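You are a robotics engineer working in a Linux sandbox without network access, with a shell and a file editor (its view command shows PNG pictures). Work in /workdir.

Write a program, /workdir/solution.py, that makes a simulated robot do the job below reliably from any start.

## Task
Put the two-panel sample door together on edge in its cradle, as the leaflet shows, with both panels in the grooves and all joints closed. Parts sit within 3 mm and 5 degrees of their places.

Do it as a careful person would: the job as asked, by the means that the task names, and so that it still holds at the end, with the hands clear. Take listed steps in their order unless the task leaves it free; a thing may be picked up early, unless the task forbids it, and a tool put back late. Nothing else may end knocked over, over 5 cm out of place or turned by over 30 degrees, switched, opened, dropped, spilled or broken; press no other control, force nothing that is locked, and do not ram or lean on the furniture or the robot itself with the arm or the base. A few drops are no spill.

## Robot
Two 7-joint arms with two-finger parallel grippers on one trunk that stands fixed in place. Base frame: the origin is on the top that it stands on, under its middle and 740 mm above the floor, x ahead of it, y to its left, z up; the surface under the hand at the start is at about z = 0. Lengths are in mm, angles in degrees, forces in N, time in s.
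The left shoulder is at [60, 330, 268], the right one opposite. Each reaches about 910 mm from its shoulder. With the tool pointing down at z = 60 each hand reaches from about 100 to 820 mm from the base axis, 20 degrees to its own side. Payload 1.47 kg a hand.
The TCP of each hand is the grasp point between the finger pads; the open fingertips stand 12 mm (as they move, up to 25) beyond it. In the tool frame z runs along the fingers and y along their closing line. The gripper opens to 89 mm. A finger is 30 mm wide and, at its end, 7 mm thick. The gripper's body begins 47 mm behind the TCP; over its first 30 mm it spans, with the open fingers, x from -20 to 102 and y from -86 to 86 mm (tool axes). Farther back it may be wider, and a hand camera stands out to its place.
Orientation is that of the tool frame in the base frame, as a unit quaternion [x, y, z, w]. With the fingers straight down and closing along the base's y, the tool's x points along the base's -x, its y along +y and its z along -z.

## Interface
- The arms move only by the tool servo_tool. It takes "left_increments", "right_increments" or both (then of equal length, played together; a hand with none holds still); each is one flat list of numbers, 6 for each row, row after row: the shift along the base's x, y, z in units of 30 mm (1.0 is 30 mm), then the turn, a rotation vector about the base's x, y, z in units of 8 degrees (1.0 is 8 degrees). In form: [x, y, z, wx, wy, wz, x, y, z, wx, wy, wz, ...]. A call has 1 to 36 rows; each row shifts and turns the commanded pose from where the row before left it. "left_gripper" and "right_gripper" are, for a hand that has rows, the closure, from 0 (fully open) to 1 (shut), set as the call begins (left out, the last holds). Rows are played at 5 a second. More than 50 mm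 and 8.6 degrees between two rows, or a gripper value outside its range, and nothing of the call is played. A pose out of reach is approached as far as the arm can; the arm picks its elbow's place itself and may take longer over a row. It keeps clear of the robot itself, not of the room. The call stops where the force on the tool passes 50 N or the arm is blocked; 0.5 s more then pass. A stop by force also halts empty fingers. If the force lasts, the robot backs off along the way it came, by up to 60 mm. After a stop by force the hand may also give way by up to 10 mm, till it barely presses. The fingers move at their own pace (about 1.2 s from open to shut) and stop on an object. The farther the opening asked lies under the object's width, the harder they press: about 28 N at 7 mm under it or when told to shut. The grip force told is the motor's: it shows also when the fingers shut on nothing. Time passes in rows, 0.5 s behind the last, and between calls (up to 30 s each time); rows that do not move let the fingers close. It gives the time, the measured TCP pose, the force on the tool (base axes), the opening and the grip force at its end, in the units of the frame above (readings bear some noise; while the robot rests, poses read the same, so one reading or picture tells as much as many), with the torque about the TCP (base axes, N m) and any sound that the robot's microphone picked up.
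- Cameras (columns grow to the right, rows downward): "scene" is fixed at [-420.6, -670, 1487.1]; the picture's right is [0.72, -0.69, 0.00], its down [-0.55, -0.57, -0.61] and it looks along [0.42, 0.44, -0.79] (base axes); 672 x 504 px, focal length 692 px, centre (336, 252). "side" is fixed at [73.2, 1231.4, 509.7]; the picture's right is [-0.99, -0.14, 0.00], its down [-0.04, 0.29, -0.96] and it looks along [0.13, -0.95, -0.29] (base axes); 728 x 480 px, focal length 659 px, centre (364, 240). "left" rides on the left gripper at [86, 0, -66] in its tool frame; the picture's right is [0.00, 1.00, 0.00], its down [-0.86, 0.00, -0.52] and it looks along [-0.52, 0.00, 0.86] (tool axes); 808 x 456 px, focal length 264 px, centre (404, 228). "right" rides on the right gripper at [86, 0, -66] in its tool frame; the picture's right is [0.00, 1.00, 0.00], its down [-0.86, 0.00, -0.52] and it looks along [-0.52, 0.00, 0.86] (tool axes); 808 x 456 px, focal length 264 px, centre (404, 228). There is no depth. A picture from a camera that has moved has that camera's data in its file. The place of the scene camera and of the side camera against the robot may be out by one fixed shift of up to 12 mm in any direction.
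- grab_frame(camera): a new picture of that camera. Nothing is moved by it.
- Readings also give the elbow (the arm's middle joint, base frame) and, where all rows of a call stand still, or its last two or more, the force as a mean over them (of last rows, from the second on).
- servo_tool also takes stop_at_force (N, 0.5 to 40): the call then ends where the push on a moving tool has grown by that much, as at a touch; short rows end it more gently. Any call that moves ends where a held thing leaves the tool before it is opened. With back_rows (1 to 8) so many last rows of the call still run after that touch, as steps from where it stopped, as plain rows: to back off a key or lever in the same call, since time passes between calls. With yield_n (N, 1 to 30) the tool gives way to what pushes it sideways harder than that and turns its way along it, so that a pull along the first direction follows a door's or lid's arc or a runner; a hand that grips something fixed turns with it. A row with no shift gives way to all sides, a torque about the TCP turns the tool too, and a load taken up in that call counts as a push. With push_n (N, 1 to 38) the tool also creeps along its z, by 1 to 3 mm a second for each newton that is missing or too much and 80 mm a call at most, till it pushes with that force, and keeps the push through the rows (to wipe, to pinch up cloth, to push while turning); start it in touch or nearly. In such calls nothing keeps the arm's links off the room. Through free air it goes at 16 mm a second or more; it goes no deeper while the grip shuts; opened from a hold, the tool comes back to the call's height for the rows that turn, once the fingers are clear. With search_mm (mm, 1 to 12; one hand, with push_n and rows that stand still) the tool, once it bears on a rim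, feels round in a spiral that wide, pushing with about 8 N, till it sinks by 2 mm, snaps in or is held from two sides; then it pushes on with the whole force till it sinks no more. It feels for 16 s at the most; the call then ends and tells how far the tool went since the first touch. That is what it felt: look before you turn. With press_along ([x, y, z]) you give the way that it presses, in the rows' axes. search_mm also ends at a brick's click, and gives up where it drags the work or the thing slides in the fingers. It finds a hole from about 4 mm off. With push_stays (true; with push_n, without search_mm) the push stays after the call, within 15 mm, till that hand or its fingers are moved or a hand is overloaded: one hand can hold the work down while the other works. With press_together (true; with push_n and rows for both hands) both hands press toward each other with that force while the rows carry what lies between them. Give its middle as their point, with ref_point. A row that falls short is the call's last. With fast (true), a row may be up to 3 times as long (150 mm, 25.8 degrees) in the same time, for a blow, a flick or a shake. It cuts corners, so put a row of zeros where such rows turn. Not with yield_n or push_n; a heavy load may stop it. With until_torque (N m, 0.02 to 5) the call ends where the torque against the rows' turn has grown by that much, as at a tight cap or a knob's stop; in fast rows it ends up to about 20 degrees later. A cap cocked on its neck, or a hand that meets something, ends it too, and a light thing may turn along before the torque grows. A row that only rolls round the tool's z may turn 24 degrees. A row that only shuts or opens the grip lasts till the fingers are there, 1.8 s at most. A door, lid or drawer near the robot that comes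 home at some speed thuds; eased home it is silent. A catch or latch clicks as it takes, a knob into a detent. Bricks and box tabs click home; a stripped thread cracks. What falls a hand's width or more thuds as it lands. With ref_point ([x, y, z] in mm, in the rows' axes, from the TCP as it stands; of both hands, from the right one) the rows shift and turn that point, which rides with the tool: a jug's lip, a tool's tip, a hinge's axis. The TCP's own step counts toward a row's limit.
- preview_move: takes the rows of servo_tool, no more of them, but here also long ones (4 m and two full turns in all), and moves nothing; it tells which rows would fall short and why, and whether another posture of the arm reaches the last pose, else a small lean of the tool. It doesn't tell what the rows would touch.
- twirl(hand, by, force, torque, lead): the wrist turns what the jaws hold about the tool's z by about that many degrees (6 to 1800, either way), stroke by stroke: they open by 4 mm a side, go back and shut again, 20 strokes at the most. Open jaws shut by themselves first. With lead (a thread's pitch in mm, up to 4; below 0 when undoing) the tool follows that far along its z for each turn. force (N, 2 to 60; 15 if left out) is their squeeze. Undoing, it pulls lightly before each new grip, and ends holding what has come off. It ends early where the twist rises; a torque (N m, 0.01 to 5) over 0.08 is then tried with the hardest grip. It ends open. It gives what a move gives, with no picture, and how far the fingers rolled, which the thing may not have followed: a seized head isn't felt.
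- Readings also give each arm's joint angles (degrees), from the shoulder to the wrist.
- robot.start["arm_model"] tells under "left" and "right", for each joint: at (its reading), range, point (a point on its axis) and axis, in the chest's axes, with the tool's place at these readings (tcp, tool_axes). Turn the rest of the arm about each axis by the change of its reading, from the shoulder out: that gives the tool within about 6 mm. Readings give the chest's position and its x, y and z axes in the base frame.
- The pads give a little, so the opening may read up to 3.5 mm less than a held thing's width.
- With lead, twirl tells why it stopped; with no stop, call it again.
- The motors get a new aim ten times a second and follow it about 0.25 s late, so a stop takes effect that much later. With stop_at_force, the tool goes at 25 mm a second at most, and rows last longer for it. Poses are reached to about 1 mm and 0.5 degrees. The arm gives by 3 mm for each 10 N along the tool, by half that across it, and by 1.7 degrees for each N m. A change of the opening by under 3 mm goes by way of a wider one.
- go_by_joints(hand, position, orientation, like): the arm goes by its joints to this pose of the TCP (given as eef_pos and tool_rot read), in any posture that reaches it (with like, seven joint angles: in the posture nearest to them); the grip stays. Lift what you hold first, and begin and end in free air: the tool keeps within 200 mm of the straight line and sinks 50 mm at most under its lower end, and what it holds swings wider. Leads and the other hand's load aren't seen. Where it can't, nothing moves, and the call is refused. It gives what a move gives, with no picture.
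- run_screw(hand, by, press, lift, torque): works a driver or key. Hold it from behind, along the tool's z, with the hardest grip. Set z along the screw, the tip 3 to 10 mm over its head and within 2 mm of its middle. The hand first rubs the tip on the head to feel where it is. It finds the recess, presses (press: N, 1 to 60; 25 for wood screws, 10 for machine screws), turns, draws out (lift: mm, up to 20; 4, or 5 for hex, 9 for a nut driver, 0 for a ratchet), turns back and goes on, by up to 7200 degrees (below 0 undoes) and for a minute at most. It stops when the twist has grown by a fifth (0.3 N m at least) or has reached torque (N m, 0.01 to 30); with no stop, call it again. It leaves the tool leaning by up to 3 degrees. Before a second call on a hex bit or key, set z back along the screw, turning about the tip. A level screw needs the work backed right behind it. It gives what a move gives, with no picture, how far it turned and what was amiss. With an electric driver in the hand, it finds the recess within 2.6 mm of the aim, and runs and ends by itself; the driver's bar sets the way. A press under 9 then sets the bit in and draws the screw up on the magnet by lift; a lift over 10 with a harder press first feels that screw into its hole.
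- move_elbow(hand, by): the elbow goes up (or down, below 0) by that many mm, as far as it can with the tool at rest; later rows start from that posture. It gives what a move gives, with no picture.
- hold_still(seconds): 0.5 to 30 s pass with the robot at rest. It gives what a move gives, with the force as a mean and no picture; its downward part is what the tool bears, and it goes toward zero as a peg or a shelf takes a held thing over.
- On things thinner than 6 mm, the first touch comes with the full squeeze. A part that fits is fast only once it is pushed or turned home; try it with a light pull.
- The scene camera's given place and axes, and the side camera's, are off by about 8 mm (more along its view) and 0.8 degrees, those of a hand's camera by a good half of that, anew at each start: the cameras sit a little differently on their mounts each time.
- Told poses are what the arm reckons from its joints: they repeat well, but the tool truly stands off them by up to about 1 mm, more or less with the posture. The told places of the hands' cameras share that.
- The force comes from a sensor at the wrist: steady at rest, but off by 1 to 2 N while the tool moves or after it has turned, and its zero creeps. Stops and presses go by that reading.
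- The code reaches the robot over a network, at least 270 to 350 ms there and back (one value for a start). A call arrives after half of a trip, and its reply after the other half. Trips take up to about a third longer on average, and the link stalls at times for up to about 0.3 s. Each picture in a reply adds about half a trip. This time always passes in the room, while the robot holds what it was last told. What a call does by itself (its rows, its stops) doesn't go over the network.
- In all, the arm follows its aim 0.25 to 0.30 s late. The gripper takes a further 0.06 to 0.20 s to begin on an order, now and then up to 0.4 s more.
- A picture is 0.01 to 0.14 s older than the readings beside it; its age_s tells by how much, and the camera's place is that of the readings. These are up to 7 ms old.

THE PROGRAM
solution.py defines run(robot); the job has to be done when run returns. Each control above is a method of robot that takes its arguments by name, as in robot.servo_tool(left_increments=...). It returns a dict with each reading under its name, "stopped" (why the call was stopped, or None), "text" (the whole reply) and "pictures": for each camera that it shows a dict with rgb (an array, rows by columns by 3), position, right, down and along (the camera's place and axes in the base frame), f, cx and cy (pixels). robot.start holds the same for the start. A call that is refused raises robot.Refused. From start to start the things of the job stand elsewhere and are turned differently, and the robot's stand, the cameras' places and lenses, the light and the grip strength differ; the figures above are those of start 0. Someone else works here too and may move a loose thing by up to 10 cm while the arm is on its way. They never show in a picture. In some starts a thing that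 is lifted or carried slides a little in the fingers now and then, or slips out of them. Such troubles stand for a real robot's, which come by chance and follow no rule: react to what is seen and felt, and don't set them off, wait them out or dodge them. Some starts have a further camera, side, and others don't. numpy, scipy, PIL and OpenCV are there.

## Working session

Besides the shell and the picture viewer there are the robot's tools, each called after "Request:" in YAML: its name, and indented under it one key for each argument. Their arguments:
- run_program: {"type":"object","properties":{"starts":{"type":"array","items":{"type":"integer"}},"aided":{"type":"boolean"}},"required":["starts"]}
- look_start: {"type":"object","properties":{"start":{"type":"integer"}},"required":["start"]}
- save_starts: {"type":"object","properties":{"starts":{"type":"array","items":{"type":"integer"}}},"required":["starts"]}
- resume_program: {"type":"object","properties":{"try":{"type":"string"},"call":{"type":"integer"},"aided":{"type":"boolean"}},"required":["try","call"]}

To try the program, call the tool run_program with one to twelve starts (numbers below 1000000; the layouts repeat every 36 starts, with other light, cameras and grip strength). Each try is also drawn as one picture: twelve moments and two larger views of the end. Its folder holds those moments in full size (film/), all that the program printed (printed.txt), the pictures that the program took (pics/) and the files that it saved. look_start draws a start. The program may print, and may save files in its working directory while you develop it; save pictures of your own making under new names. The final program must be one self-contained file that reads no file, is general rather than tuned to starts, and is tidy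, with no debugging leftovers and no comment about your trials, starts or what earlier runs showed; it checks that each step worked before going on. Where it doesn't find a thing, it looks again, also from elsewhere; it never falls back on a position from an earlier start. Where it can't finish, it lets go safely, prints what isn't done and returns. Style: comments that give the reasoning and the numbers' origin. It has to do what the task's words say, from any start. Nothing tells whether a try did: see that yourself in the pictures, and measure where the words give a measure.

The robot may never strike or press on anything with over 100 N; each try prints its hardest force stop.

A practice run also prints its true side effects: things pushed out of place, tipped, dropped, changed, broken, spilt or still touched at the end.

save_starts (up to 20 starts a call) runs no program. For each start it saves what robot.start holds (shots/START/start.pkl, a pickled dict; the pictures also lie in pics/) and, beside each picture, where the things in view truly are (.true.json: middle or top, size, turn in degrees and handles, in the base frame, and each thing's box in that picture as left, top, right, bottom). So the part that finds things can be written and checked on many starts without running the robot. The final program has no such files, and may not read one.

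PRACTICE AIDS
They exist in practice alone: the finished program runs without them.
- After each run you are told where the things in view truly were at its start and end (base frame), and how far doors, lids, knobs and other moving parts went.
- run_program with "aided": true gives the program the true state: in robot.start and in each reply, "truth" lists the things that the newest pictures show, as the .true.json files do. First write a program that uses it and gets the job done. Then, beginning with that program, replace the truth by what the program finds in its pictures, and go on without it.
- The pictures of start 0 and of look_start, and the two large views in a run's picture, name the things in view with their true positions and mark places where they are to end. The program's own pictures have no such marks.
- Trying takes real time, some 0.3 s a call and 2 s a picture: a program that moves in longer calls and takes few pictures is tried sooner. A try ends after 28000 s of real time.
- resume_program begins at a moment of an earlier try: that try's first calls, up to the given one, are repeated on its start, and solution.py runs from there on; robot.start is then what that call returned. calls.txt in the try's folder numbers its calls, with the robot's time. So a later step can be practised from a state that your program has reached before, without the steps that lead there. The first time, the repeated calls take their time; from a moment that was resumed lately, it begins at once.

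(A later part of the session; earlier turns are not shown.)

```bash
cd /workdir && cat src/5_bench.py src/6_grasp.py
```

```text
# ----------------------------------------------------------------------------------------------
# The bench: what is known of the things, and the looks that keep it up to date.
# ----------------------------------------------------------------------------------------------

# Camera places (x, y) and the spots they look at, for a first look at all that the arms reach.
OVERVIEW = {
    "left": [(500, 130, 380, 200), (240, 50, 300, 130), (300, 350, 300, 350),
             (530, 450, 390, 450), (430, 740, 360, 640), (170, 660, 260, 620)],
    "right": [(170, -580, 280, -480), (480, -520, 380, -420), (300, -280, 330, -280),
              (530, -180, 390, -150), (220, -50, 330, -50), (380, 150, 380, 150)]}
OVERVIEW_HEIGHT = 470       # the fingers then pass 70 above the leaflet, the tallest thing
SURE = 1.2                  # evidence that settles the grooves; one clear look gives about 0.9
KIT = (STILE, 2), (PANEL, 2), (RAIL, 3)


def block(xs, ys, zs):
    """A box along the base's axes, for a Room."""
    return (pose(), *np.array([xs, ys, zs], float).T)


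class Bench:
    """The robot and what is known of the things around it."""

    def __init__(self, robot):
        self.robot, self.state = robot, robot.start
        self.random = np.random.default_rng(0)
        self.hands = [Hand("left", self), Hand("right", self)]
        self.bodies, self.cradle, self.overview, self.extent = [], None, [], None
        self.surveyed = False
        self.unsure = []        # places where something seems to have changed
        self.setbacks = 0       # steps that have failed in a row
        # Till they have been seen, anything may stand on the table, and a wall right behind it.
        self.fences = [block((200, FAR), both(FAR), (0, 275)),
                       block((680, FAR), both(FAR), (0, FAR))]

    def call(self, control, **arguments):
        """Run one of the robot's controls; returns why it was stopped, or None."""
        self.state = getattr(self.robot, control)(**arguments)
        watch(self, control)  # DEV
        return self.state["stopped"]

    def room(self, without=()):
        without = [*without, *(hand.held for hand in self.hands)]
        return Room(self.fences + [(body.pose, *box) for body in self.bodies
                                   if body not in without for box in body.shape.boxes])

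    def having(self, *shapes):
        return [body for body in self.bodies if body.shape in shapes]

    def parts(self):
        return self.having(STILE, PANEL, *RAILS)

    def missing(self):
        """The shapes of which not all parts are known, and how many of each are wanting."""
        wanting = [(shape, count - len(self.having(*(RAILS if shape is RAIL else [shape]))))
                   for shape, count in KIT]
        return [(shape, count) for shape, count in wanting if count > 0]

    def look_over(self, jitter=0):
        """Pictures of the whole table. Their rolls differ, which lets the mounts be measured."""
        views = []
        for hand in self.hands:
            hand.other.park()
            used = np.zeros(3)
            for x, y, *spot in OVERVIEW[hand.name]:
                eye = np.r_[self.random.normal((x, y), jitter), OVERVIEW_HEIGHT]
                planner, found = hand.planner(), []
                for roll in range(0, 360, 30):
                    tool = hand.camera.tool_pose(eye, np.r_[spot, 0], roll)
                    if planner.room.gap(moved(tool, planner.tool_balls)) > 25:
                        found += [(cost + used @ tool[:3, 1] / 2, joints) for cost, joints
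                                  in planner.ranked_postures(tool, hand.joints, margin=20)[:1]]
                if found:
                    hand.travel(min(found, key=first)[1])
                    views.append(hand.snap())
                    used += hand.tool[:3, 1]
        return views

    def look(self, target, direction, distance, hands=None, leeway=25):
        """A picture of a target from about a direction, by whichever hand gets there best.

        Returns a list of that one view, or an empty one if there is no such place.
        """
        sides = unit(np.cross(direction, (0.01, 0.02, 1))) @ turn(direction, np.arange(0, 360, 45))
        eyes = [(off / 20 + 2 * (scale - 1), target + scale * distance * turn(side, off) @ direction)
                for scale in (1, 1.25, 1.6) for off in (0, leeway / 2, leeway)
                for side in sides[:8 if off else 1]]
        found = []
        for hand in hands or self.hands:
            must_park = np.abs(hand.other.joints - PARKED).max() > 25
            found += [(cost + 0.5 * must_park, hand, joints) for cost, joints
                      in hand.vantages(target[None], eyes, hand.planner([PARKED]))]
        for _, hand, joints in sorted(found, key=first)[:6]:
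            hand.other.park()
            if hand.reach(joints) or hand.reach(joints, 18):
                return [hand.snap()]
        log("  no look at", target, direction)  # DEV
        return []

    def look_round(self, target, count, elevation, distance, hands=None):
        azimuth = self.random.uniform(0, 360)
        return [view for i in range(count) for view in
                self.look(target, bearing(azimuth + 360 * i / count, elevation), distance, hands)]

    def lines(self, views):
        """The lines in space at this job's end of the table; another job's things lie beyond."""
        lines = lines_in_space(views)
        return lines[(np.abs(lines - self.cradle.place) < 610).all((1, 2))]

    def survey(self):
        """Find the cradle, measure the cameras' mounts on it, and find all the rest."""
        for hand in self.hands:
            hand.slide(shifted(hand.aim, max(0, 350 - hand.aim[2, 3]) * EZ))
        views, cameras = self.overview, [hand.camera for hand in self.hands]
        for jitter in (0, 40):
            views += self.look_over(jitter)
            calibrate(views)
            self.bodies = find(views, lines_in_space(views), CRADLE, [])
            if not self.bodies:
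                continue
            self.cradle = self.bodies[0]
            if self.cradle.pose[0, 0] < 0:
                self.cradle.pose = self.cradle.pose @ CRADLE.twins[1]
            fit(views, {self.cradle: UPRIGHT}, [], 2, cameras=cameras)
            lines = self.lines(views)
            for shape in (LEAFLET, BLOCK, RACK):
                self.bodies += find(views, lines, shape, self.bodies)
            if len(self.bodies) == len(FIXTURES):
                break
        if self.cradle is None:
            raise Trouble("the cradle is nowhere to be seen")
        self.find_parts(views, lines)
        self.fence_in()
        # Close pictures pin the mounts down along the view, where the high ones can't.
        close = [view for hand in self.hands[::-1]
                 for view in self.look_round(self.cradle.place, 3, 55, 250, [hand])]
        spreads = {body: UPRIGHT if body.shape in FIXTURES else LOOSE
                   for body in self.having(CRADLE, STILE, RAIL)}
        for reach in (4, 2):
            fit(views + close, spreads, self.bodies, reach, cameras=cameras)
        self.surveyed = True
        log("surveyed", [c.error for c in cameras], self.extent, *[(NAMES[b.shape], b.place.round(1)) for b in self.bodies])  # DEV

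    def fence_in(self):
        """Measure the table's blue top. The wall stands at its far edge."""
        spots = self.cradle.place + grid(range(-500, 600, 10), range(-570, 800, 10), [0])
        blue = 0
        for view in self.overview:
            cells, in_view = view.sight(spots)
            blue = blue + (in_view & (view.warmth[cells] < view.camera.table_warmth + 0.04))
        self.extent = np.percentile(spots[blue >= 3, :2], (0.5, 99.5), axis=0)
        self.fences = [block((self.extent[1, 0], FAR), both(FAR), (0, FAR)),
                       block((150, FAR), (-FAR, self.extent[0, 1] - 10), (0, 60)),
                       block((330, FAR), (-FAR, self.extent[0, 1] - 100), (0, 275))]

    def find_parts(self, views, lines):
        """Add the missing parts that the views show."""
        for rack, slot in itertools.product(self.having(RACK), RACK_SLOTS):
            # A panel in a slot of the rack can only lean, and slide along the slot.
            if len(self.having(PANEL)) < 2:
                panel = find_near(views, PANEL, rack.pose @ slot, self.bodies,
                                  (1.5, 6, 0.1, 0.05, 3, 0.5), pivot=(0, 0, -62))
                self.bodies += [panel] if panel else []
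        for shape, count in self.missing():
            self.bodies += find(views, lines, shape, self.bodies, count)

    def has_gone(self, views, part):
        """Whether pictures that should show a part, to within a few mm, fail to do so."""
        trial = Body(part.shape, part.pose)
        others = [body for body in self.bodies if body is not part]
        views = [view for view in views if length(view.eye - part.place) < 600]
        fit(views, {trial: SNUG}, others, 6)
        shown, expected = support(views, trial, others)
        if expected > 50 and shown < 0.5 * expected: log("  doubt", NAMES[part.shape], part.place, len(views), round(shown), expected, difference(part.pose, trial.pose))  # DEV
        return expected > 50 and (shown < 0.33 * expected or apart(part.pose, trial.pose)[0] > 4)

    def notice(self, view):
        """Note where a part on the table seems to have gone."""
        self.unsure += [part.place for part in self.parts()
                        if all(hand.held is not part for hand in self.hands)
                        and self.has_gone([view], part)]

    def forget(self, part):
        log("  FORGET", NAMES[part.shape], part.place)  # DEV
        self.bodies.remove(part)
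        self.unsure.append(part.place)

    def search(self):
        """Look round wherever something seems to have changed, and then, for as long as a part
        is missing, all over the table."""
        visited = np.full((1, 2), FAR)
        for attempt in range(6):
            places = [place[:2] for place in self.unsure if length(visited - place[:2]).min() > 130]
            if places:
                visited = np.r_[visited, places[:1]]
                views = self.look_round(np.r_[places[0], 20], 5, 62, 400)
            elif self.missing() and attempt < len(visited) + 1:
                views = self.look_over(40)
            else:
                break
            if len(views) > 2:
                for part in self.parts():
                    if self.has_gone(views, part):
                        self.forget(part)
                if self.missing():
                    self.find_parts(views, self.lines(views))
            log("searched", places[:1], *[(NAMES[b.shape], b.place.round(1)) for b in self.parts()])  # DEV
        self.unsure = []

    def inspect(self, part, hands=None):
        """Measure a part closely, from both sides."""
        # The looks go across its length; aslant at a panel's faces or a standing rail's edges.
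        along = part.pose[:3, part.shape.high.argmax()]
        across, up = unit(np.cross(along, EZ)), EZ
        if abs(along[2]) > 0.7:
            across = unit(part.pose[:3, 1 if part.shape in RAILS else 0] * (1, 1, 0))
            up = EZ + 0.6 * np.cross(EZ, across * np.sign(across[0]))
        distance = 230 if part.shape is STILE else 190
        views = [view for side in both(1) for view in
                 self.look(part.place, unit(side * across + up), distance, hands)]
        if len(views) < 2:
            views += self.look_round(part.place, 3, 65, distance + 40)
        others = [body for body in self.bodies if body is not part]
        seen = find_near(views, part.shape, part.pose, others, (2, 2, 2, 1, 1, 1))
        log("  recheck", NAMES[part.shape], len(views), part.place, seen and (difference(part.pose, seen.pose), round(seen.share, 2)))  # DEV
        if seen is None:
            self.forget(part)
            raise Trouble("a part is no longer where it was")
        part.pose = seen.pose
        return views

    def read_grooves(self):
        """The rail that most likely has two grooves, and by how much evidence that reading, with
        the likelier side for each of the others, beats the next best."""
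        rails = self.having(*RAILS)
        gains = np.array([rail.grooves.min() for rail in rails] + [0.0] * (3 - len(rails)))
        twin = (rails + [None] * 3)[gains.argmax()]
        return twin, min([np.ptp(np.sort(gains)[-2:])]
                         + [np.ptp(rail.grooves) for rail in rails if rail is not twin])

    def tell_rails_apart(self):
        """Look at the sides of new rails, and name all by the grooves seen so far."""
        for rail in self.having(RAIL):
            rail.grooves = groove_signs(self.inspect(rail), rail, self.bodies)
            rail.shape = END_RAIL
        twin = self.read_grooves()[0]
        for rail in self.having(*RAILS):
            rail.shape = TWIN_RAIL if rail is twin else END_RAIL
            if rail is not twin and rail.grooves[0] > rail.grooves[1]:
                rail.pose, rail.grooves = rail.pose @ pose(axes=turn(EZ, 180)), rail.grooves[::-1]
        log("grooves", *[(r.place.round(), r.grooves) for r in self.having(*RAILS)])  # DEV
# ----------------------------------------------------------------------------------------------
# Grasps. A grasp is the tool's pose in the part's frame. One is picked that suits both where
# the part lies and where it has to go: a flat rail, say, is taken with the tool leaning by
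# 45 degrees, and stands upright once the tool leans by 45 degrees the other way.
# ----------------------------------------------------------------------------------------------

LIFT = 70           # straight way up from a grasp, and down to one
LEAST_DIP = -0.42   # the tool points down by 25 degrees or more, or the wrist would meet the table
LEAST_GAP = 1.7     # between the fingers and other things, which are known to about 1
PAD = grid(np.linspace(-15, 15, 7), [0], np.linspace(-36, 0, 9))      # from the fingertip

GRASP = np.dtype([("pose", float, (4, 4)), ("width", float), ("cost", float), ("firm", bool),
                  ("opening", float), ("gap", float)])
Transfer = namedtuple("Transfer", "cost hand grasp origin goal pick place")
Stroke = namedtuple("Stroke", "opening joints")     # the fingers and the arm above a grasp


def grasps_across(size, axis):
    """Tool poses and costs for gripping a box along an axis, with enough of the pads on it."""
    thin, _, long = np.eye(3)[np.argsort(size * (1, 1, 1.5))]       # a tenon counts as long
    across, on_faces = np.cross(axis, long), axis.max() > 0.99
    spots = [np.linspace(*both(0.85 * half), 11 if 30 < half < 100 else 19)
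             for half in (max(long @ size, 25), max(np.abs(across) @ size, 10))]
    spots = grid(*spots, [0]) @ np.array([long, across, axis])
    axes = [np.c_[np.cross(side * axis, along), side * axis, along]
            for along in turn(axis, np.arange(0, 360, 15)) @ long for side in both(1)]
    at_tips = pose(spots[:, None], axes).reshape(-1, 4, 4)
    pads = carry(at_tips, PAD)
    touching = (np.abs(pads) < size).all(-1)
    middle = (pads * touching[..., None]).sum(1) / (touching.sum(1, keepdims=True) + 1e-9)
    costs = 2 * np.maximum(0, 0.7 - touching.mean(1)) + length(middle) / 70
    good = touching.mean(1) > min(0.18, touching.mean(1).max() / 3)
    if axis @ thin < 0.99:
        # The pads must bear on both lips of a groove, or on both edges, or the part rolls.
        needed = HALF_GROOVE if on_faces else abs(np.sign(axis) * size @ across)
        spare = np.minimum((pads @ across).max(1), -(pads @ across).min(1)) - needed
        good &= spare > 3
        costs += np.maximum(0, 5 - spare) / 3
    return at_tips[good] @ pose(-fingertip(2 * np.abs(axis) @ size) * EZ), costs[good]


@cache
def grasps_of(shape):
    """All grasps of a shape, as a table.

    The firm ones close on opposite faces of its body. The others take a tenon, or opposite
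    edges of a part that leans on something; they are only good for laying it down elsewhere.
    """
    thin, wide, long = np.eye(3)[np.argsort(shape.high)]
    boxes, found = [(pose(), *box) for box in shape.boxes], []
    axes = [thin, *(turn(long, np.arange(-45, 46, 15)) @ wide)]
    for (i, (low, high)), axis in itertools.product(enumerate(shape.boxes), axes):
        width, on_faces = np.abs(axis) @ (high - low), axis.max() > 0.99
        if width < FULL_OPENING - 20:
            tools, costs = grasps_across((high - low) / 2, axis)
            tools, costs = shifted(tools, (low + high) / 2), costs + 2 * (i > 0) + 2 * (not on_faces)
            good = ((Room(boxes).gap(moved(tools, PALM_BALLS), table=-FAR) > 8)
                    & (Room(boxes[:i]).gap(moved(tools, finger_balls(width)), table=-FAR) > 2))
            found += [(tool, width, cost, i == 0 and on_faces, 0, 0)
                      for tool, cost in zip(tools[good], costs[good])]
    return np.rec.array(found, GRASP)


def is_square(grasp):
    """Whether a grasp closes on faces, and not on edges."""
    return np.abs(grasp[:3, 1]).max() > 0.99


def squared(grip):
    """A part's pose in the tool frame, once the pads have centred it and laid it flat."""
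    axes = grip[:3, :3]
    normal = axes[:, np.abs(axes[1]).argmax()]
    if is_square(inverse(grip)):
        axes = Rotation.align_vectors(np.sign(normal[1]) * EY, normal)[0].as_matrix() @ axes
    return pose(grip[:3, 3] * (1, 0, 1), axes)


def raised(tools, by):
    """Tool poses lifted as straight up as the plane of their pads allows."""
    closing = tools[..., :3, 1]
    return pose(by * unit(EZ - closing * closing[..., 2:])) @ tools


def finger_room(room, tools, width):
    """For grasp poses: the best opening to come and go with, and the least gap that it leaves."""
    table = -1      # its height is known better than any part's, and a light touch does no harm
    plays = np.array([12, 7, 4])
    gaps = np.minimum(room.gap(moved(tools, hand_balls(width)), 10, table), plays[:, None] - 1)
    free = gaps[0] > 0
    for play, gap in zip(plays, gaps if free.any() else []):
        way = np.array([raised(tools[free], by) for by in (0, 15, 35, LIFT)])
        on_way = room.gap(moved(way, hand_balls(width + 2 * play)), 10, table).min(0)
        gap[free] = np.minimum(gap[free], on_way) + play / 50
    return width + 2 * plays[gaps.argmax(0)], gaps.max(0)


def with_room(room, where, grasps):
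    """Those grasps of a part in a given pose that leave the hand room, each with its opening
    and gap, and their indices."""
    tools, grasps = where @ grasps.pose, grasps.copy()
    grasps.gap, dipped = 0, tools[:, 2, 2] < LEAST_DIP
    for width in np.unique(grasps.width[dipped]):
        some = dipped & (grasps.width == width)
        grasps.opening[some], grasps.gap[some] = finger_room(room, tools[some], width)
    index = np.flatnonzero(grasps.gap > LEAST_GAP)
    return grasps[index], index


def plan_transfer(bench, part, grasps, goal, rise):
    """The best way to take a part by one of its usable grasps to a goal pose, onto which it
    comes straight down from `rise` above; None if no grasp suits both."""
    room, options = bench.room([part]), []
    for end in goal @ np.array(part.shape.twins):
        gives, index = with_room(room, end, grasps)
        costs = (gives.cost + 1.5 / np.minimum(gives.gap, grasps.gap[index])
                 + 4 + 2 * ((part.pose + end) @ gives.pose)[:, 2, 2]
                 + bench.setbacks * bench.random.random(len(index)) / 2)    # try something else
        best = {}       # for each direction of the tool, the best place on the part
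        for i in np.argsort(costs):
            best.setdefault(gives.pose[i, :3, :3].tobytes(), i)
        options += [(costs[i], grasps[index[i]], end, gives.opening[i]) for i in best.values()]
    planners = {hand: hand.planner([PARKED], [part]) for hand in bench.hands}
    best, blocked = None, dict.fromkeys(bench.hands, 0)
    for cost, grasp, end, release in sorted(options, key=first):
        if best and cost + 0.5 > best.cost:
            break
        pick, place = part.pose @ grasp.pose, end @ grasp.pose
        for hand, planner in planners.items():
            planner.tool_balls = hand_balls(grasp.opening)
            take = planner.stroke(raised(pick, LIFT), pick)
            give = take and planner.stroke(shifted(place, rise * EZ), place, take[1])
            if not give or (best and best.cost < cost + take[0] + give[0] + 0.1) or blocked[hand] > 2:
                continue
            reached = planner.path(PARKED, take[1], 18, bench.random)
            planner.tool_balls = np.r_[hand_balls(grasp.width),
                                       part_balls(part.shape, inverse(grasp.pose))]
            if reached and planner.path(take[1], give[1], 18, bench.random):
                best = Transfer(cost + take[0] + give[0], hand, grasp, part.pose, end,
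                                Stroke(grasp.opening, take[1]), Stroke(release, give[1]))
            else:
                log("    plan without path", hand.name, bool(reached))  # DEV
                blocked[hand] += 1
    return best


def lies_over(upper, lower):
    """Whether one body would be in the way if another were lifted."""
    for by in (4, 8, 12, 18, 25, 35, 50):
        relative = inverse(upper.pose) @ shifted(lower.pose, by * EZ)
        if (upper.shape.holds(carry(relative, lower.shape.points), -1.5).any()
                or lower.shape.holds(carry(inverse(relative), upper.shape.points), -1.5).any()):
            return True
    return False
```

```bash
cd /workdir && cat src/7_job.py src/9_dev.py
```

```text
# ----------------------------------------------------------------------------------------------
# The job.
# ----------------------------------------------------------------------------------------------

# A place in the door: the part's pose in the cradle's frame, and how far above that it first
# meets anything. They are listed in the leaflet's order.
Seat = namedtuple("Seat", "name shape pose travel")
STILE_TOP = CRADLE_FLOOR + 2 * HALF_WIDE
RAIL_HEIGHT, PANEL_HEIGHT = STILE_TOP + SHOULDER, STILE_TOP - GROOVE_DEPTH + HALF_PANEL[2]
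TENON = TENON_TIP - SHOULDER
PANEL_TRAVEL = GROOVE_DEPTH + SHOULDER + TENON_TIP
SEATS = [
    Seat("bottom stile", STILE, pose((STILE_TOP - HALF_WIDE) * EZ), CHEEK_TOP - CRADLE_FLOOR),
    Seat("middle rail", TWIN_RAIL, pose(RAIL_HEIGHT * EZ), TENON),
    Seat("right end rail", END_RAIL, pose((0, -RAIL_PITCH, RAIL_HEIGHT)), TENON),
    Seat("left end rail", END_RAIL, pose((0, RAIL_PITCH, RAIL_HEIGHT), turn(EZ, 180)), TENON),
    Seat("left panel", PANEL, pose((0, RAIL_PITCH / 2, PANEL_HEIGHT)), PANEL_TRAVEL),
    Seat("right panel", PANEL, pose((0, -RAIL_PITCH / 2, PANEL_HEIGHT)), PANEL_TRAVEL),
    Seat("top stile", STILE, pose((RAIL_HEIGHT + SHOULDER + HALF_WIDE) * EZ, turn(EY, 180)), TENON)]
PATIENCE = 6                # setbacks in a row after which the job is given up
HOVER, ARRIVAL = 12, 45     # heights above first contact for measuring, and for the arm's arrival
# Offsets for one try after another, along the pads and across them. The eased ends of tenons
# and panels find their slots from 2 off.
PECKS = [(0, 0), (0, 0), (2, 0), (-2, 0), (0, 1.5), (0, -1.5), (0, 0), (4, 0), (-4, 0), (0, 0)]


def misfit(part, goal):
    """How far a part is from a goal pose, or from a half turn of it that is as good."""
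    return min((apart(part.pose, goal @ twin) for twin in part.shape.twins),
               key=lambda entry: entry[1])


class Job:
    def __init__(self, robot):
        self.bench = Bench(robot)
        self.plan = None        # the latest transfer

    def goal(self, seat):
        return self.bench.cradle.pose @ seat.pose

    def occupant(self, seat):
        """The part that sits in a seat, within the task's 3 mm and 5 degrees."""
        for part in self.bench.having(seat.shape):
            distance, angle = misfit(part, self.goal(seat))
            if distance < 2.6 and angle < 4:
                return part
        return None

    def seated(self):
        return [part for part in map(self.occupant, SEATS) if part]

    def loose(self):
        seated = self.seated()
        return [part for part in self.bench.parts() if part not in seated]

    def uppermost(self, part):
        """The part itself, or the top one of those that lie on it."""
        for _ in SEATS:
            over = [other for other in self.loose() if other is not part
                    and lies_over(other, part) and not lies_over(part, other)]
            if not over:
                break
            part = over[0]
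        return part

    def advance(self, seat):
        """Do the next thing toward filling a seat."""
        bench = self.bench
        bench.tell_rails_apart()
        candidates = [part for part in self.loose() if part.shape is seat.shape]
        if not candidates:
            raise Trouble(f"the {seat.name} is nowhere to be seen")
        # The groove of the right stile already points the right way.
        candidates.sort(key=lambda part: (self.uppermost(part) is not part)
                        - 2 * (part.shape is STILE) * part.pose[2, 2] * seat.pose[2, 2])
        wanted = candidates[0]
        in_cradle = [part for part in self.loose() if part is not wanted and
                     (np.abs(carry(inverse(bench.cradle.pose), part.points())[:, :2])
                      < (HALF_THICK + 8, STILE_END + 8)).all(1).any()]
        part = self.uppermost((in_cradle + [wanted])[0])
        log("== advance", seat.name, NAMES[part.shape], part.place, "wanted" if part is wanted else "in the way", "t", bench.state["t"])  # DEV
        bench.inspect(part)
        if bench.unsure and not bench.setbacks:
            raise Trouble("something nearby has moved")
        plan = part is wanted and self.plan_seating(part, seat)
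        if plan:
            self.pick(part, plan)
            self.insert(part, plan, seat)
        elif not self.lay_aside(part, seat if part is wanted else None):
            self.make_room(part)

    def plan_seating(self, part, seat):
        grasps = grasps_of(part.shape)
        usable = with_room(self.bench.room([part]), part.pose, grasps[grasps.firm])[0]
        return plan_transfer(self.bench, part, usable, self.goal(seat), seat.travel + ARRIVAL)

    def resting_poses(self, part, seat):
        """Poses of a part on free stretches of the table, the handiest first."""
        bench, shape = self.bench, part.shape
        if shape is PANEL:      # once it lies flat, no grasp gets it again
            slots = [rack.pose @ slot for rack in bench.having(RACK) for slot in RACK_SLOTS]
            return [slot for slot in slots if not sunk(Body(PANEL, slot), bench.parts(), 1)]
        along = part.pose[:3, shape.high.argmax()]
        level = unit(along * (1, 1, 0) if abs(along[2]) < 0.9 else part.pose[:3, 0] * (1, 1, 0))
        axes = Rotation.align_vectors(level, along)[0].as_matrix() @ part.pose[:3, :3]
        roll = np.degrees(np.arctan2(np.cross(axes[:, 0], EZ) @ level, axes[2, 0])) % 90
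        # On the nearest face, or as it leans now; it then settles when the fingers open.
        rests = [turn(level, by) @ axes for by in (roll, roll - 90) if abs(by) < 65]
        rests += [axes] if 10 < roll < 80 else []
        if shape is STILE and seat and len(rests) == 1 and axes[2, 2] * seat.pose[2, 2] < 0.5:
            rests = [turn(EX, 90)]      # stood on end, it can be taken again any way round
        rests = np.array([pose(-(shape.corners @ rest[2]).min() * EZ, rest) for rest in rests])
        low, high = bench.extent
        spots = grid(np.arange(150, high[0], 40), np.arange(low[1], high[1], 40), [0])
        poses = pose(spots[:, None], turn(EZ, np.arange(0, 360, 45))).reshape(-1, 1, 4, 4) @ rests
        poses = poses.reshape(-1, 4, 4)
        balls = moved(poses, part_balls(shape))
        robot = np.concatenate([MAST_BALLS[:4]] + [hand.arm.column[:1] for hand in bench.hands])
        gaps = np.min([bench.room([part]).gap(balls, table=-FAR), ball_gap(balls, robot) - 60,
                       (balls[..., :2] - low).min((1, 2)) - 30,
                       (high - balls[..., :2]).min((1, 2)) - 30], 0)
        reach = np.min([np.abs(length(poses[:, :2, 3] - hand.arm.shoulder[:2]) - 400)
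                        for hand in bench.hands], 0)
        costs = (reach / 150 + length(poses[:, :3, 3] - part.place) / 300 - gaps / 20
                 + bench.random.random(len(poses)))
        return poses[gaps > 25][np.argsort(costs[gaps > 25])]

    def plan_aside(self, part, seat):
        """A transfer to a free place, from which the part can go to its seat if one is given."""
        start, found = part.pose, []
        usable = with_room(self.bench.room([part]), part.pose, grasps_of(part.shape))[0]
        for where in self.resting_poses(part, seat)[:40]:
            plan = plan_transfer(self.bench, part, usable, where, LIFT)
            if not plan:
                continue
            cost = plan.cost
            if seat and is_square(plan.grasp.pose):
                part.pose = plan.goal
                onward = self.plan_seating(part, seat)
                part.pose, cost = start, cost + (onward.cost if onward else 20)
            found.append((cost, plan))
            if min(found, key=first)[0] < 5 + len(found) / 2:       # good enough by now
                break
        return min(found, key=first)[1] if found else None

    def make_room(self, part):
        """Lay aside a neighbour of a part that no grasp gets where it lies."""
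        balls = part_balls(part.shape, part.pose)
        gaps = [(ball_gap(balls, part_balls(other.shape, other.pose)), other)
                for other in self.loose() if other is not part and other.shape is not PANEL]
        for gap, other in sorted(gaps, key=first):
            if gap < 50 and self.uppermost(other) is other:
                self.bench.inspect(other)
                if self.lay_aside(other, None):
                    return
        raise Trouble("a part lies where no grasp gets it")

    def lay_aside(self, part, seat):
        plan = self.plan_aside(part, seat)
        if plan:
            self.pick(part, plan)
            self.set_down(plan.hand, plan.goal, plan.place)
        return plan

    def confirm(self, hand, part):
        """Make sure by one picture that nobody has moved the part."""
        if self.bench.has_gone([hand.snap()], part):
            self.bench.forget(part)
            raise Trouble("a part is no longer where it was")

    def pick(self, part, plan):
        self.plan, hand, tool = plan, plan.hand, part.pose @ plan.grasp.pose
        log("  pick", hand.name, "cost", plan.cost, "tcp", plan.grasp.pose[:3, 3], "z", plan.grasp.pose[:3, 2], "width", plan.grasp.width, "to", plan.goal[:3, 3].round(), plan.pick.opening, plan.place.opening)  # DEV
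        hand.other.park()
        hand.open_to(plan.pick.opening)
        hand.travel(plan.pick.joints)
        self.confirm(hand, part)
        if hand.slide(tool, 5, stop_at_force=8) and apart(hand.tool, tool)[0] > 3:
            raise Trouble("the fingers met something on their way down")
        self.confirm(hand, part)
        hand.width = plan.grasp.width * plan.grasp.firm     # in other grasps the part may roll
        hand.open_to(hand.width - 12)
        if not hand.gripping() or hand.opening > plan.grasp.width + 2:
            raise Trouble("the fingers didn't close on the part")
        hand.held, hand.grip = part, squared(inverse(hand.tool) @ part.pose)
        for other in self.loose():
            if other is not part and lies_over(other, part):
                # One's tenon is caught in the other's groove: draw them apart first.
                away = unit((part.place - other.place) * (1, 1, 0))
                hand.slide(shifted(hand.aim, 14 * away + 0.5 * EZ), 4, stop_at_force=8)
        if hand.slide(raised(hand.aim, LIFT), 5, stop_at_force=15):
            raise Trouble("the part didn't come up freely")

    def look_at_door(self, hand, watched):
        """Pictures by a hand, and by the other if it watches, lined up on the cradle."""
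        views = [hand.snap()] + ([hand.other.snap()] if watched else [])
        fit(views, {}, self.bench.bodies, anchors=[self.bench.cradle])
        return views

    def measure_held(self, hand, watched):
        """Find the held part in fresh pictures, which are returned."""
        part = hand.held
        part.pose = hand.tool @ hand.grip
        views = self.look_at_door(hand, watched)
        hand.check_hold()
        # The pads leave it three ways to slide: along their faces, and about their normal.
        closing = np.abs(hand.grip[1, :3]) > 0.7
        spread = np.r_[np.where(closing, 0.5, 6), np.where(closing, 6, 0.2)]
        others = [body for body in self.bench.bodies if body is not part]
        guess, pivot = hand.tool @ squared(hand.grip), inverse(hand.grip)[:3, 3]
        seen = (find_near(views, part.shape, guess, others, spread, pivot)
                or find_near(views, part.shape, guess, others, spread * (1 + 2 * (spread > 1)), pivot))
        if seen is None:
            raise Trouble("the held part doesn't show where it should")
        shown = fit(views, {seen: spread}, others, 2)[seen] < 2.5       # the rest stays as it was
        change = difference(pose(), inverse(part.pose) @ seen.pose) * shown
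        log("  held", len(views), "moved", difference(part.pose, seen.pose), "share", seen.share, "shown", shown * 1, *[v.tweak for v in views])  # DEV
        part.pose = part.pose @ nudge(change)
        hand.grip = inverse(hand.tool) @ part.pose
        return views

    def bring_watcher(self, hand, goal, directions):
        """Send the other hand's camera to see the held part, and its way to a goal, from about
        one of some directions. Returns whether it found a place."""
        way = hand.arm.follow(hand.joints, goal @ inverse(hand.grip))
        postures = [hand.joints] + ([] if way is None else list(way[::-3]))
        shape = hand.held.shape
        corners = grid(*zip(shape.low, shape.high))
        points = np.r_[carry(hand.tool @ hand.grip, corners), carry(goal, corners) - 40 * EZ]
        ways = [bearing(azimuth, up) for azimuth in range(0, 360, 15) for up in (15, 30, 45)]
        eyes = [(3 - 3 * np.dot(directions, way).max() + distance / 150, points.mean(0) + distance * way)
                for way in ways for distance in (250, 320, 400, 500)
                if np.dot(directions, way).max() > 0.15]
        vantages = hand.other.vantages(points, eyes, hand.other.planner(postures))
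        log("  watcher", [round(float(v[0]), 1) for v in vantages])  # DEV
        return any(hand.other.reach(joints, margin) for margin in (30, 18) for _, joints in vantages[:4])

    def check_grooves(self, hand):
        """While the grooves are in doubt, look at those sides of a held rail that were hidden."""
        bench, rail = self.bench, hand.held
        for side in np.tile(np.abs(rail.grooves).argsort(), 2):
            if bench.read_grooves()[1] < SURE and abs(rail.grooves[side]) < SURE:
                where = hand.tool @ hand.grip
                normal = where[:3, 1] * both(1)[side]
                if self.bring_watcher(hand, where, [turn(EZ, bench.random.normal(0, 15)) @ normal]):
                    rail.grooves += groove_signs(self.measure_held(hand, True), rail, bench.bodies)
                    log("  grooves in hand", side, rail.grooves)  # DEV
        is_twin = bench.read_grooves()[0] is rail
        if is_twin != (rail.shape is TWIN_RAIL) or not (is_twin or rail.grooves.argmax() == 1):
            raise Trouble("a rail's grooves aren't where they seemed to be")

    def lower(self, hand, aim, travel, watched):
        """Lower a held part onto an aim; returns whether it has arrived, by feel and by sight."""
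        part, home = hand.held, aim @ inverse(hand.grip)
        if part.shape is PANEL:
            # A corner that lands on a tenon turns the panel in the fingers with no force to
            # feel, and it would go on to lever that rail out: look once it has just entered.
            entered = (travel - 7) * EZ
            hand.slide(shifted(home, entered), 2.5, stop_at_force=4)
            self.measure_held(hand, watched)
            if (np.divide(apart(part.pose, shifted(aim, entered)), (3.5, 1.5)) > 1).any():
                return False
        # The arm gives by up to 8 before the push has grown to 10 N.
        if not hand.slide(shifted(home, -8 * EZ), 2.5, stop_at_force=10):
            hand.slide(hand.tool, 4)
        log("  inserted", difference(home, hand.tool))  # DEV
        if not -4 < hand.tool[2, 3] - home[2, 3] < 2:
            return False
        part.pose = aim
        return not self.bench.has_gone(self.look_at_door(hand, watched), part)

    def insert(self, part, plan, seat):
        """Bring a held part over its seat, line it up by sight and lower it home by feel."""
        bench, hand = self.bench, plan.hand
        hand.travel(plan.place.joints)
        if part.shape in RAILS:
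            self.check_grooves(hand)
        # A slide in the fingers shows best along the pads' normal.
        watched = self.bring_watcher(hand, plan.goal, both(hand.tool[:3, 1]))
        above = (seat.travel + HOVER) * EZ
        closing = unit(hand.tool[:3, 1] * (1, 1, 0))
        for sideways, inward in PECKS:
            before = hand.grip
            self.measure_held(hand, watched)
            aim = shifted(plan.goal, sideways * np.cross(closing, EZ) + inward * closing)
            hover = shifted(aim, above) @ inverse(hand.grip)
            hand.slide(hover, 4)
            if (np.divide(apart(before, hand.grip), (5, 2)) > 1).any():
                continue        # so large a correction wants another look
            if self.lower(hand, aim, seat.travel, watched):
                break
            hand.slide(hover, 8)
        else:
            raise Trouble(f"the {seat.name} doesn't go in")
        self.release(hand, plan.place.opening, plan.goal)
        views = self.look_at_door(hand, watched)
        fit(views, {part: SNUG}, bench.bodies)
        log("  seated", difference(plan.goal, part.pose), np.round(support(views, part, bench.bodies)))  # DEV

    def release(self, hand, opening, where):
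        hand.held.pose, hand.held = where, None
        hand.open_to(opening)
        hand.slide(raised(hand.aim, LIFT), 12)

    def set_down(self, hand, where, stroke):
        hand.travel(stroke.joints)
        home = where @ inverse(hand.grip)
        if not hand.slide(shifted(home, 25 * EZ), 5, stop_at_force=5):
            hand.slide(shifted(home, -16 * EZ), 2.5, stop_at_force=5)
        self.release(hand, stroke.opening, where)
        self.bench.unsure.append(where[:3, 3])

    def let_go(self, hand):
        """Put a held part back where it came from or, failing that, right here by feel."""
        try:
            hand.slide(raised(hand.aim, 30), 5, stop_at_force=15)
            hand.other.park()
            self.set_down(hand, self.plan.origin, self.plan.pick)
        except Trouble as trouble:
            log("TROUBLE while putting back", trouble)  # DEV
            if hand.held and hand.gripping():
                part, hand.held = hand.held, None
                hand.slide(shifted(hand.aim, -hand.aim[2, 3] * EZ), 4, stop_at_force=4)
                hand.held = part

    def recover(self):
        """Get the hands empty and clear after a step has failed."""
        bench = self.bench
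        for hand in bench.hands:
            if hand.held and hand.gripping():
                self.let_go(hand)
            if hand.held or hand.reading("grip_force") > 5:
                hand.open_to(hand.opening + 12)
            if hand.held:
                hand.held.pose = hand.tool @ hand.grip
                bench.forget(hand.held)
                hand.held = None
            if bench.room().gap(moved(hand.tool, finger_balls(hand.opening)), table=110) < 25:
                bench.unsure.append(hand.tool[:3, 3])
                hand.slide(raised(hand.aim, LIFT), 5, stop_at_force=10)

    def empty_seats(self):
        return [seat for seat in SEATS if not (self.bench.cradle and self.occupant(seat))]

    def run(self):
        bench = self.bench
        for _ in range(40):
            try:
                if not bench.surveyed:
                    bench.survey()
                bench.search()
                if not self.empty_seats():
                    break
                self.advance(self.empty_seats()[0])
                bench.setbacks = 0
            except (Trouble, bench.robot.Refused) as trouble:
                log("TROUBLE", trouble)  # DEV
                bench.setbacks += 1
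                self.recover()
                if bench.setbacks == PATIENCE:
                    print(f"Giving up: {trouble}.")
                    break
        for hand in bench.hands:
            with contextlib.suppress(Trouble):
                hand.park()


def run(robot):
    robot = Spy(robot)  # DEV
    job = Job(robot)
    job.run()
    wanting = [seat.name for seat in job.empty_seats()]
    print("Not in place: " + ", ".join(wanting) + "." if wanting else "The door is together.")
import pickle, time, os
np.set_printoptions(precision=2, suppress=True, linewidth=200)
_T0 = time.time()
_LOG = {"file": None}


def log(*a):
    text = " ".join("%.2f" % x if isinstance(x, (float, np.floating)) else str(x) for x in a)
    if os.environ.get("OFFLINE"):
        print(text)
        return
    with open("log.txt", "a") as f:
        f.write("[c%d p%d t%d u%d] %s\n" % (_LOG.get("call", 0), _LOG.get("pic", -1), _LOG.get("t", 0), time.process_time(), " ".join(text.split())))


def record(*a):
    if os.environ.get("OFFLINE"):
        return
    def slim(x):
        if isinstance(x, dict):
            return {k: v for k, v in x.items() if k not in ("rgb", "pictures", "text")}
        return x
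    with open("record.pkl", "ab") as f:
        pickle.dump([slim(x) for x in a], f)


VERBOSE = False
NAMES = {CRADLE: "cradle", BLOCK: "block", RACK: "rack", LEAFLET: "leaflet", STILE: "stile", PANEL: "panel", RAIL: "rail", END_RAIL: "endrail", TWIN_RAIL: "twin"}
GROOVE_LOG = []
_SEEN = {}


class Spy:
    def __init__(self, robot):
        self.robot, self.start, self.Refused, self.count = robot, robot.start, robot.Refused, 0
        record("start", robot.start, {h: {k: v for k, v in robot.start["pictures"][h].items() if k != "rgb"} for h in ("left", "right")})

    def __getattr__(self, name):
        def call(**arguments):
            reply = getattr(self.robot, name)(**arguments)
            self.count += 1
            _LOG["call"], _LOG["t"] = self.count, reply.get("t", _LOG.get("t", 0))
            if name == "grab_frame":
                _LOG["pic"] = _LOG.get("pic", -1) + 1
                record("truth", _LOG["pic"], reply.get("truth"))
            return reply
        return call


def watch(bench, control):
    extra = {k: v for k, v in bench.state.items() if "sound" in k or "hear" in k}
    if extra or bench.state["stopped"]:
        log("    text", extra, bench.state["text"][:260].replace("\n", " "))
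```

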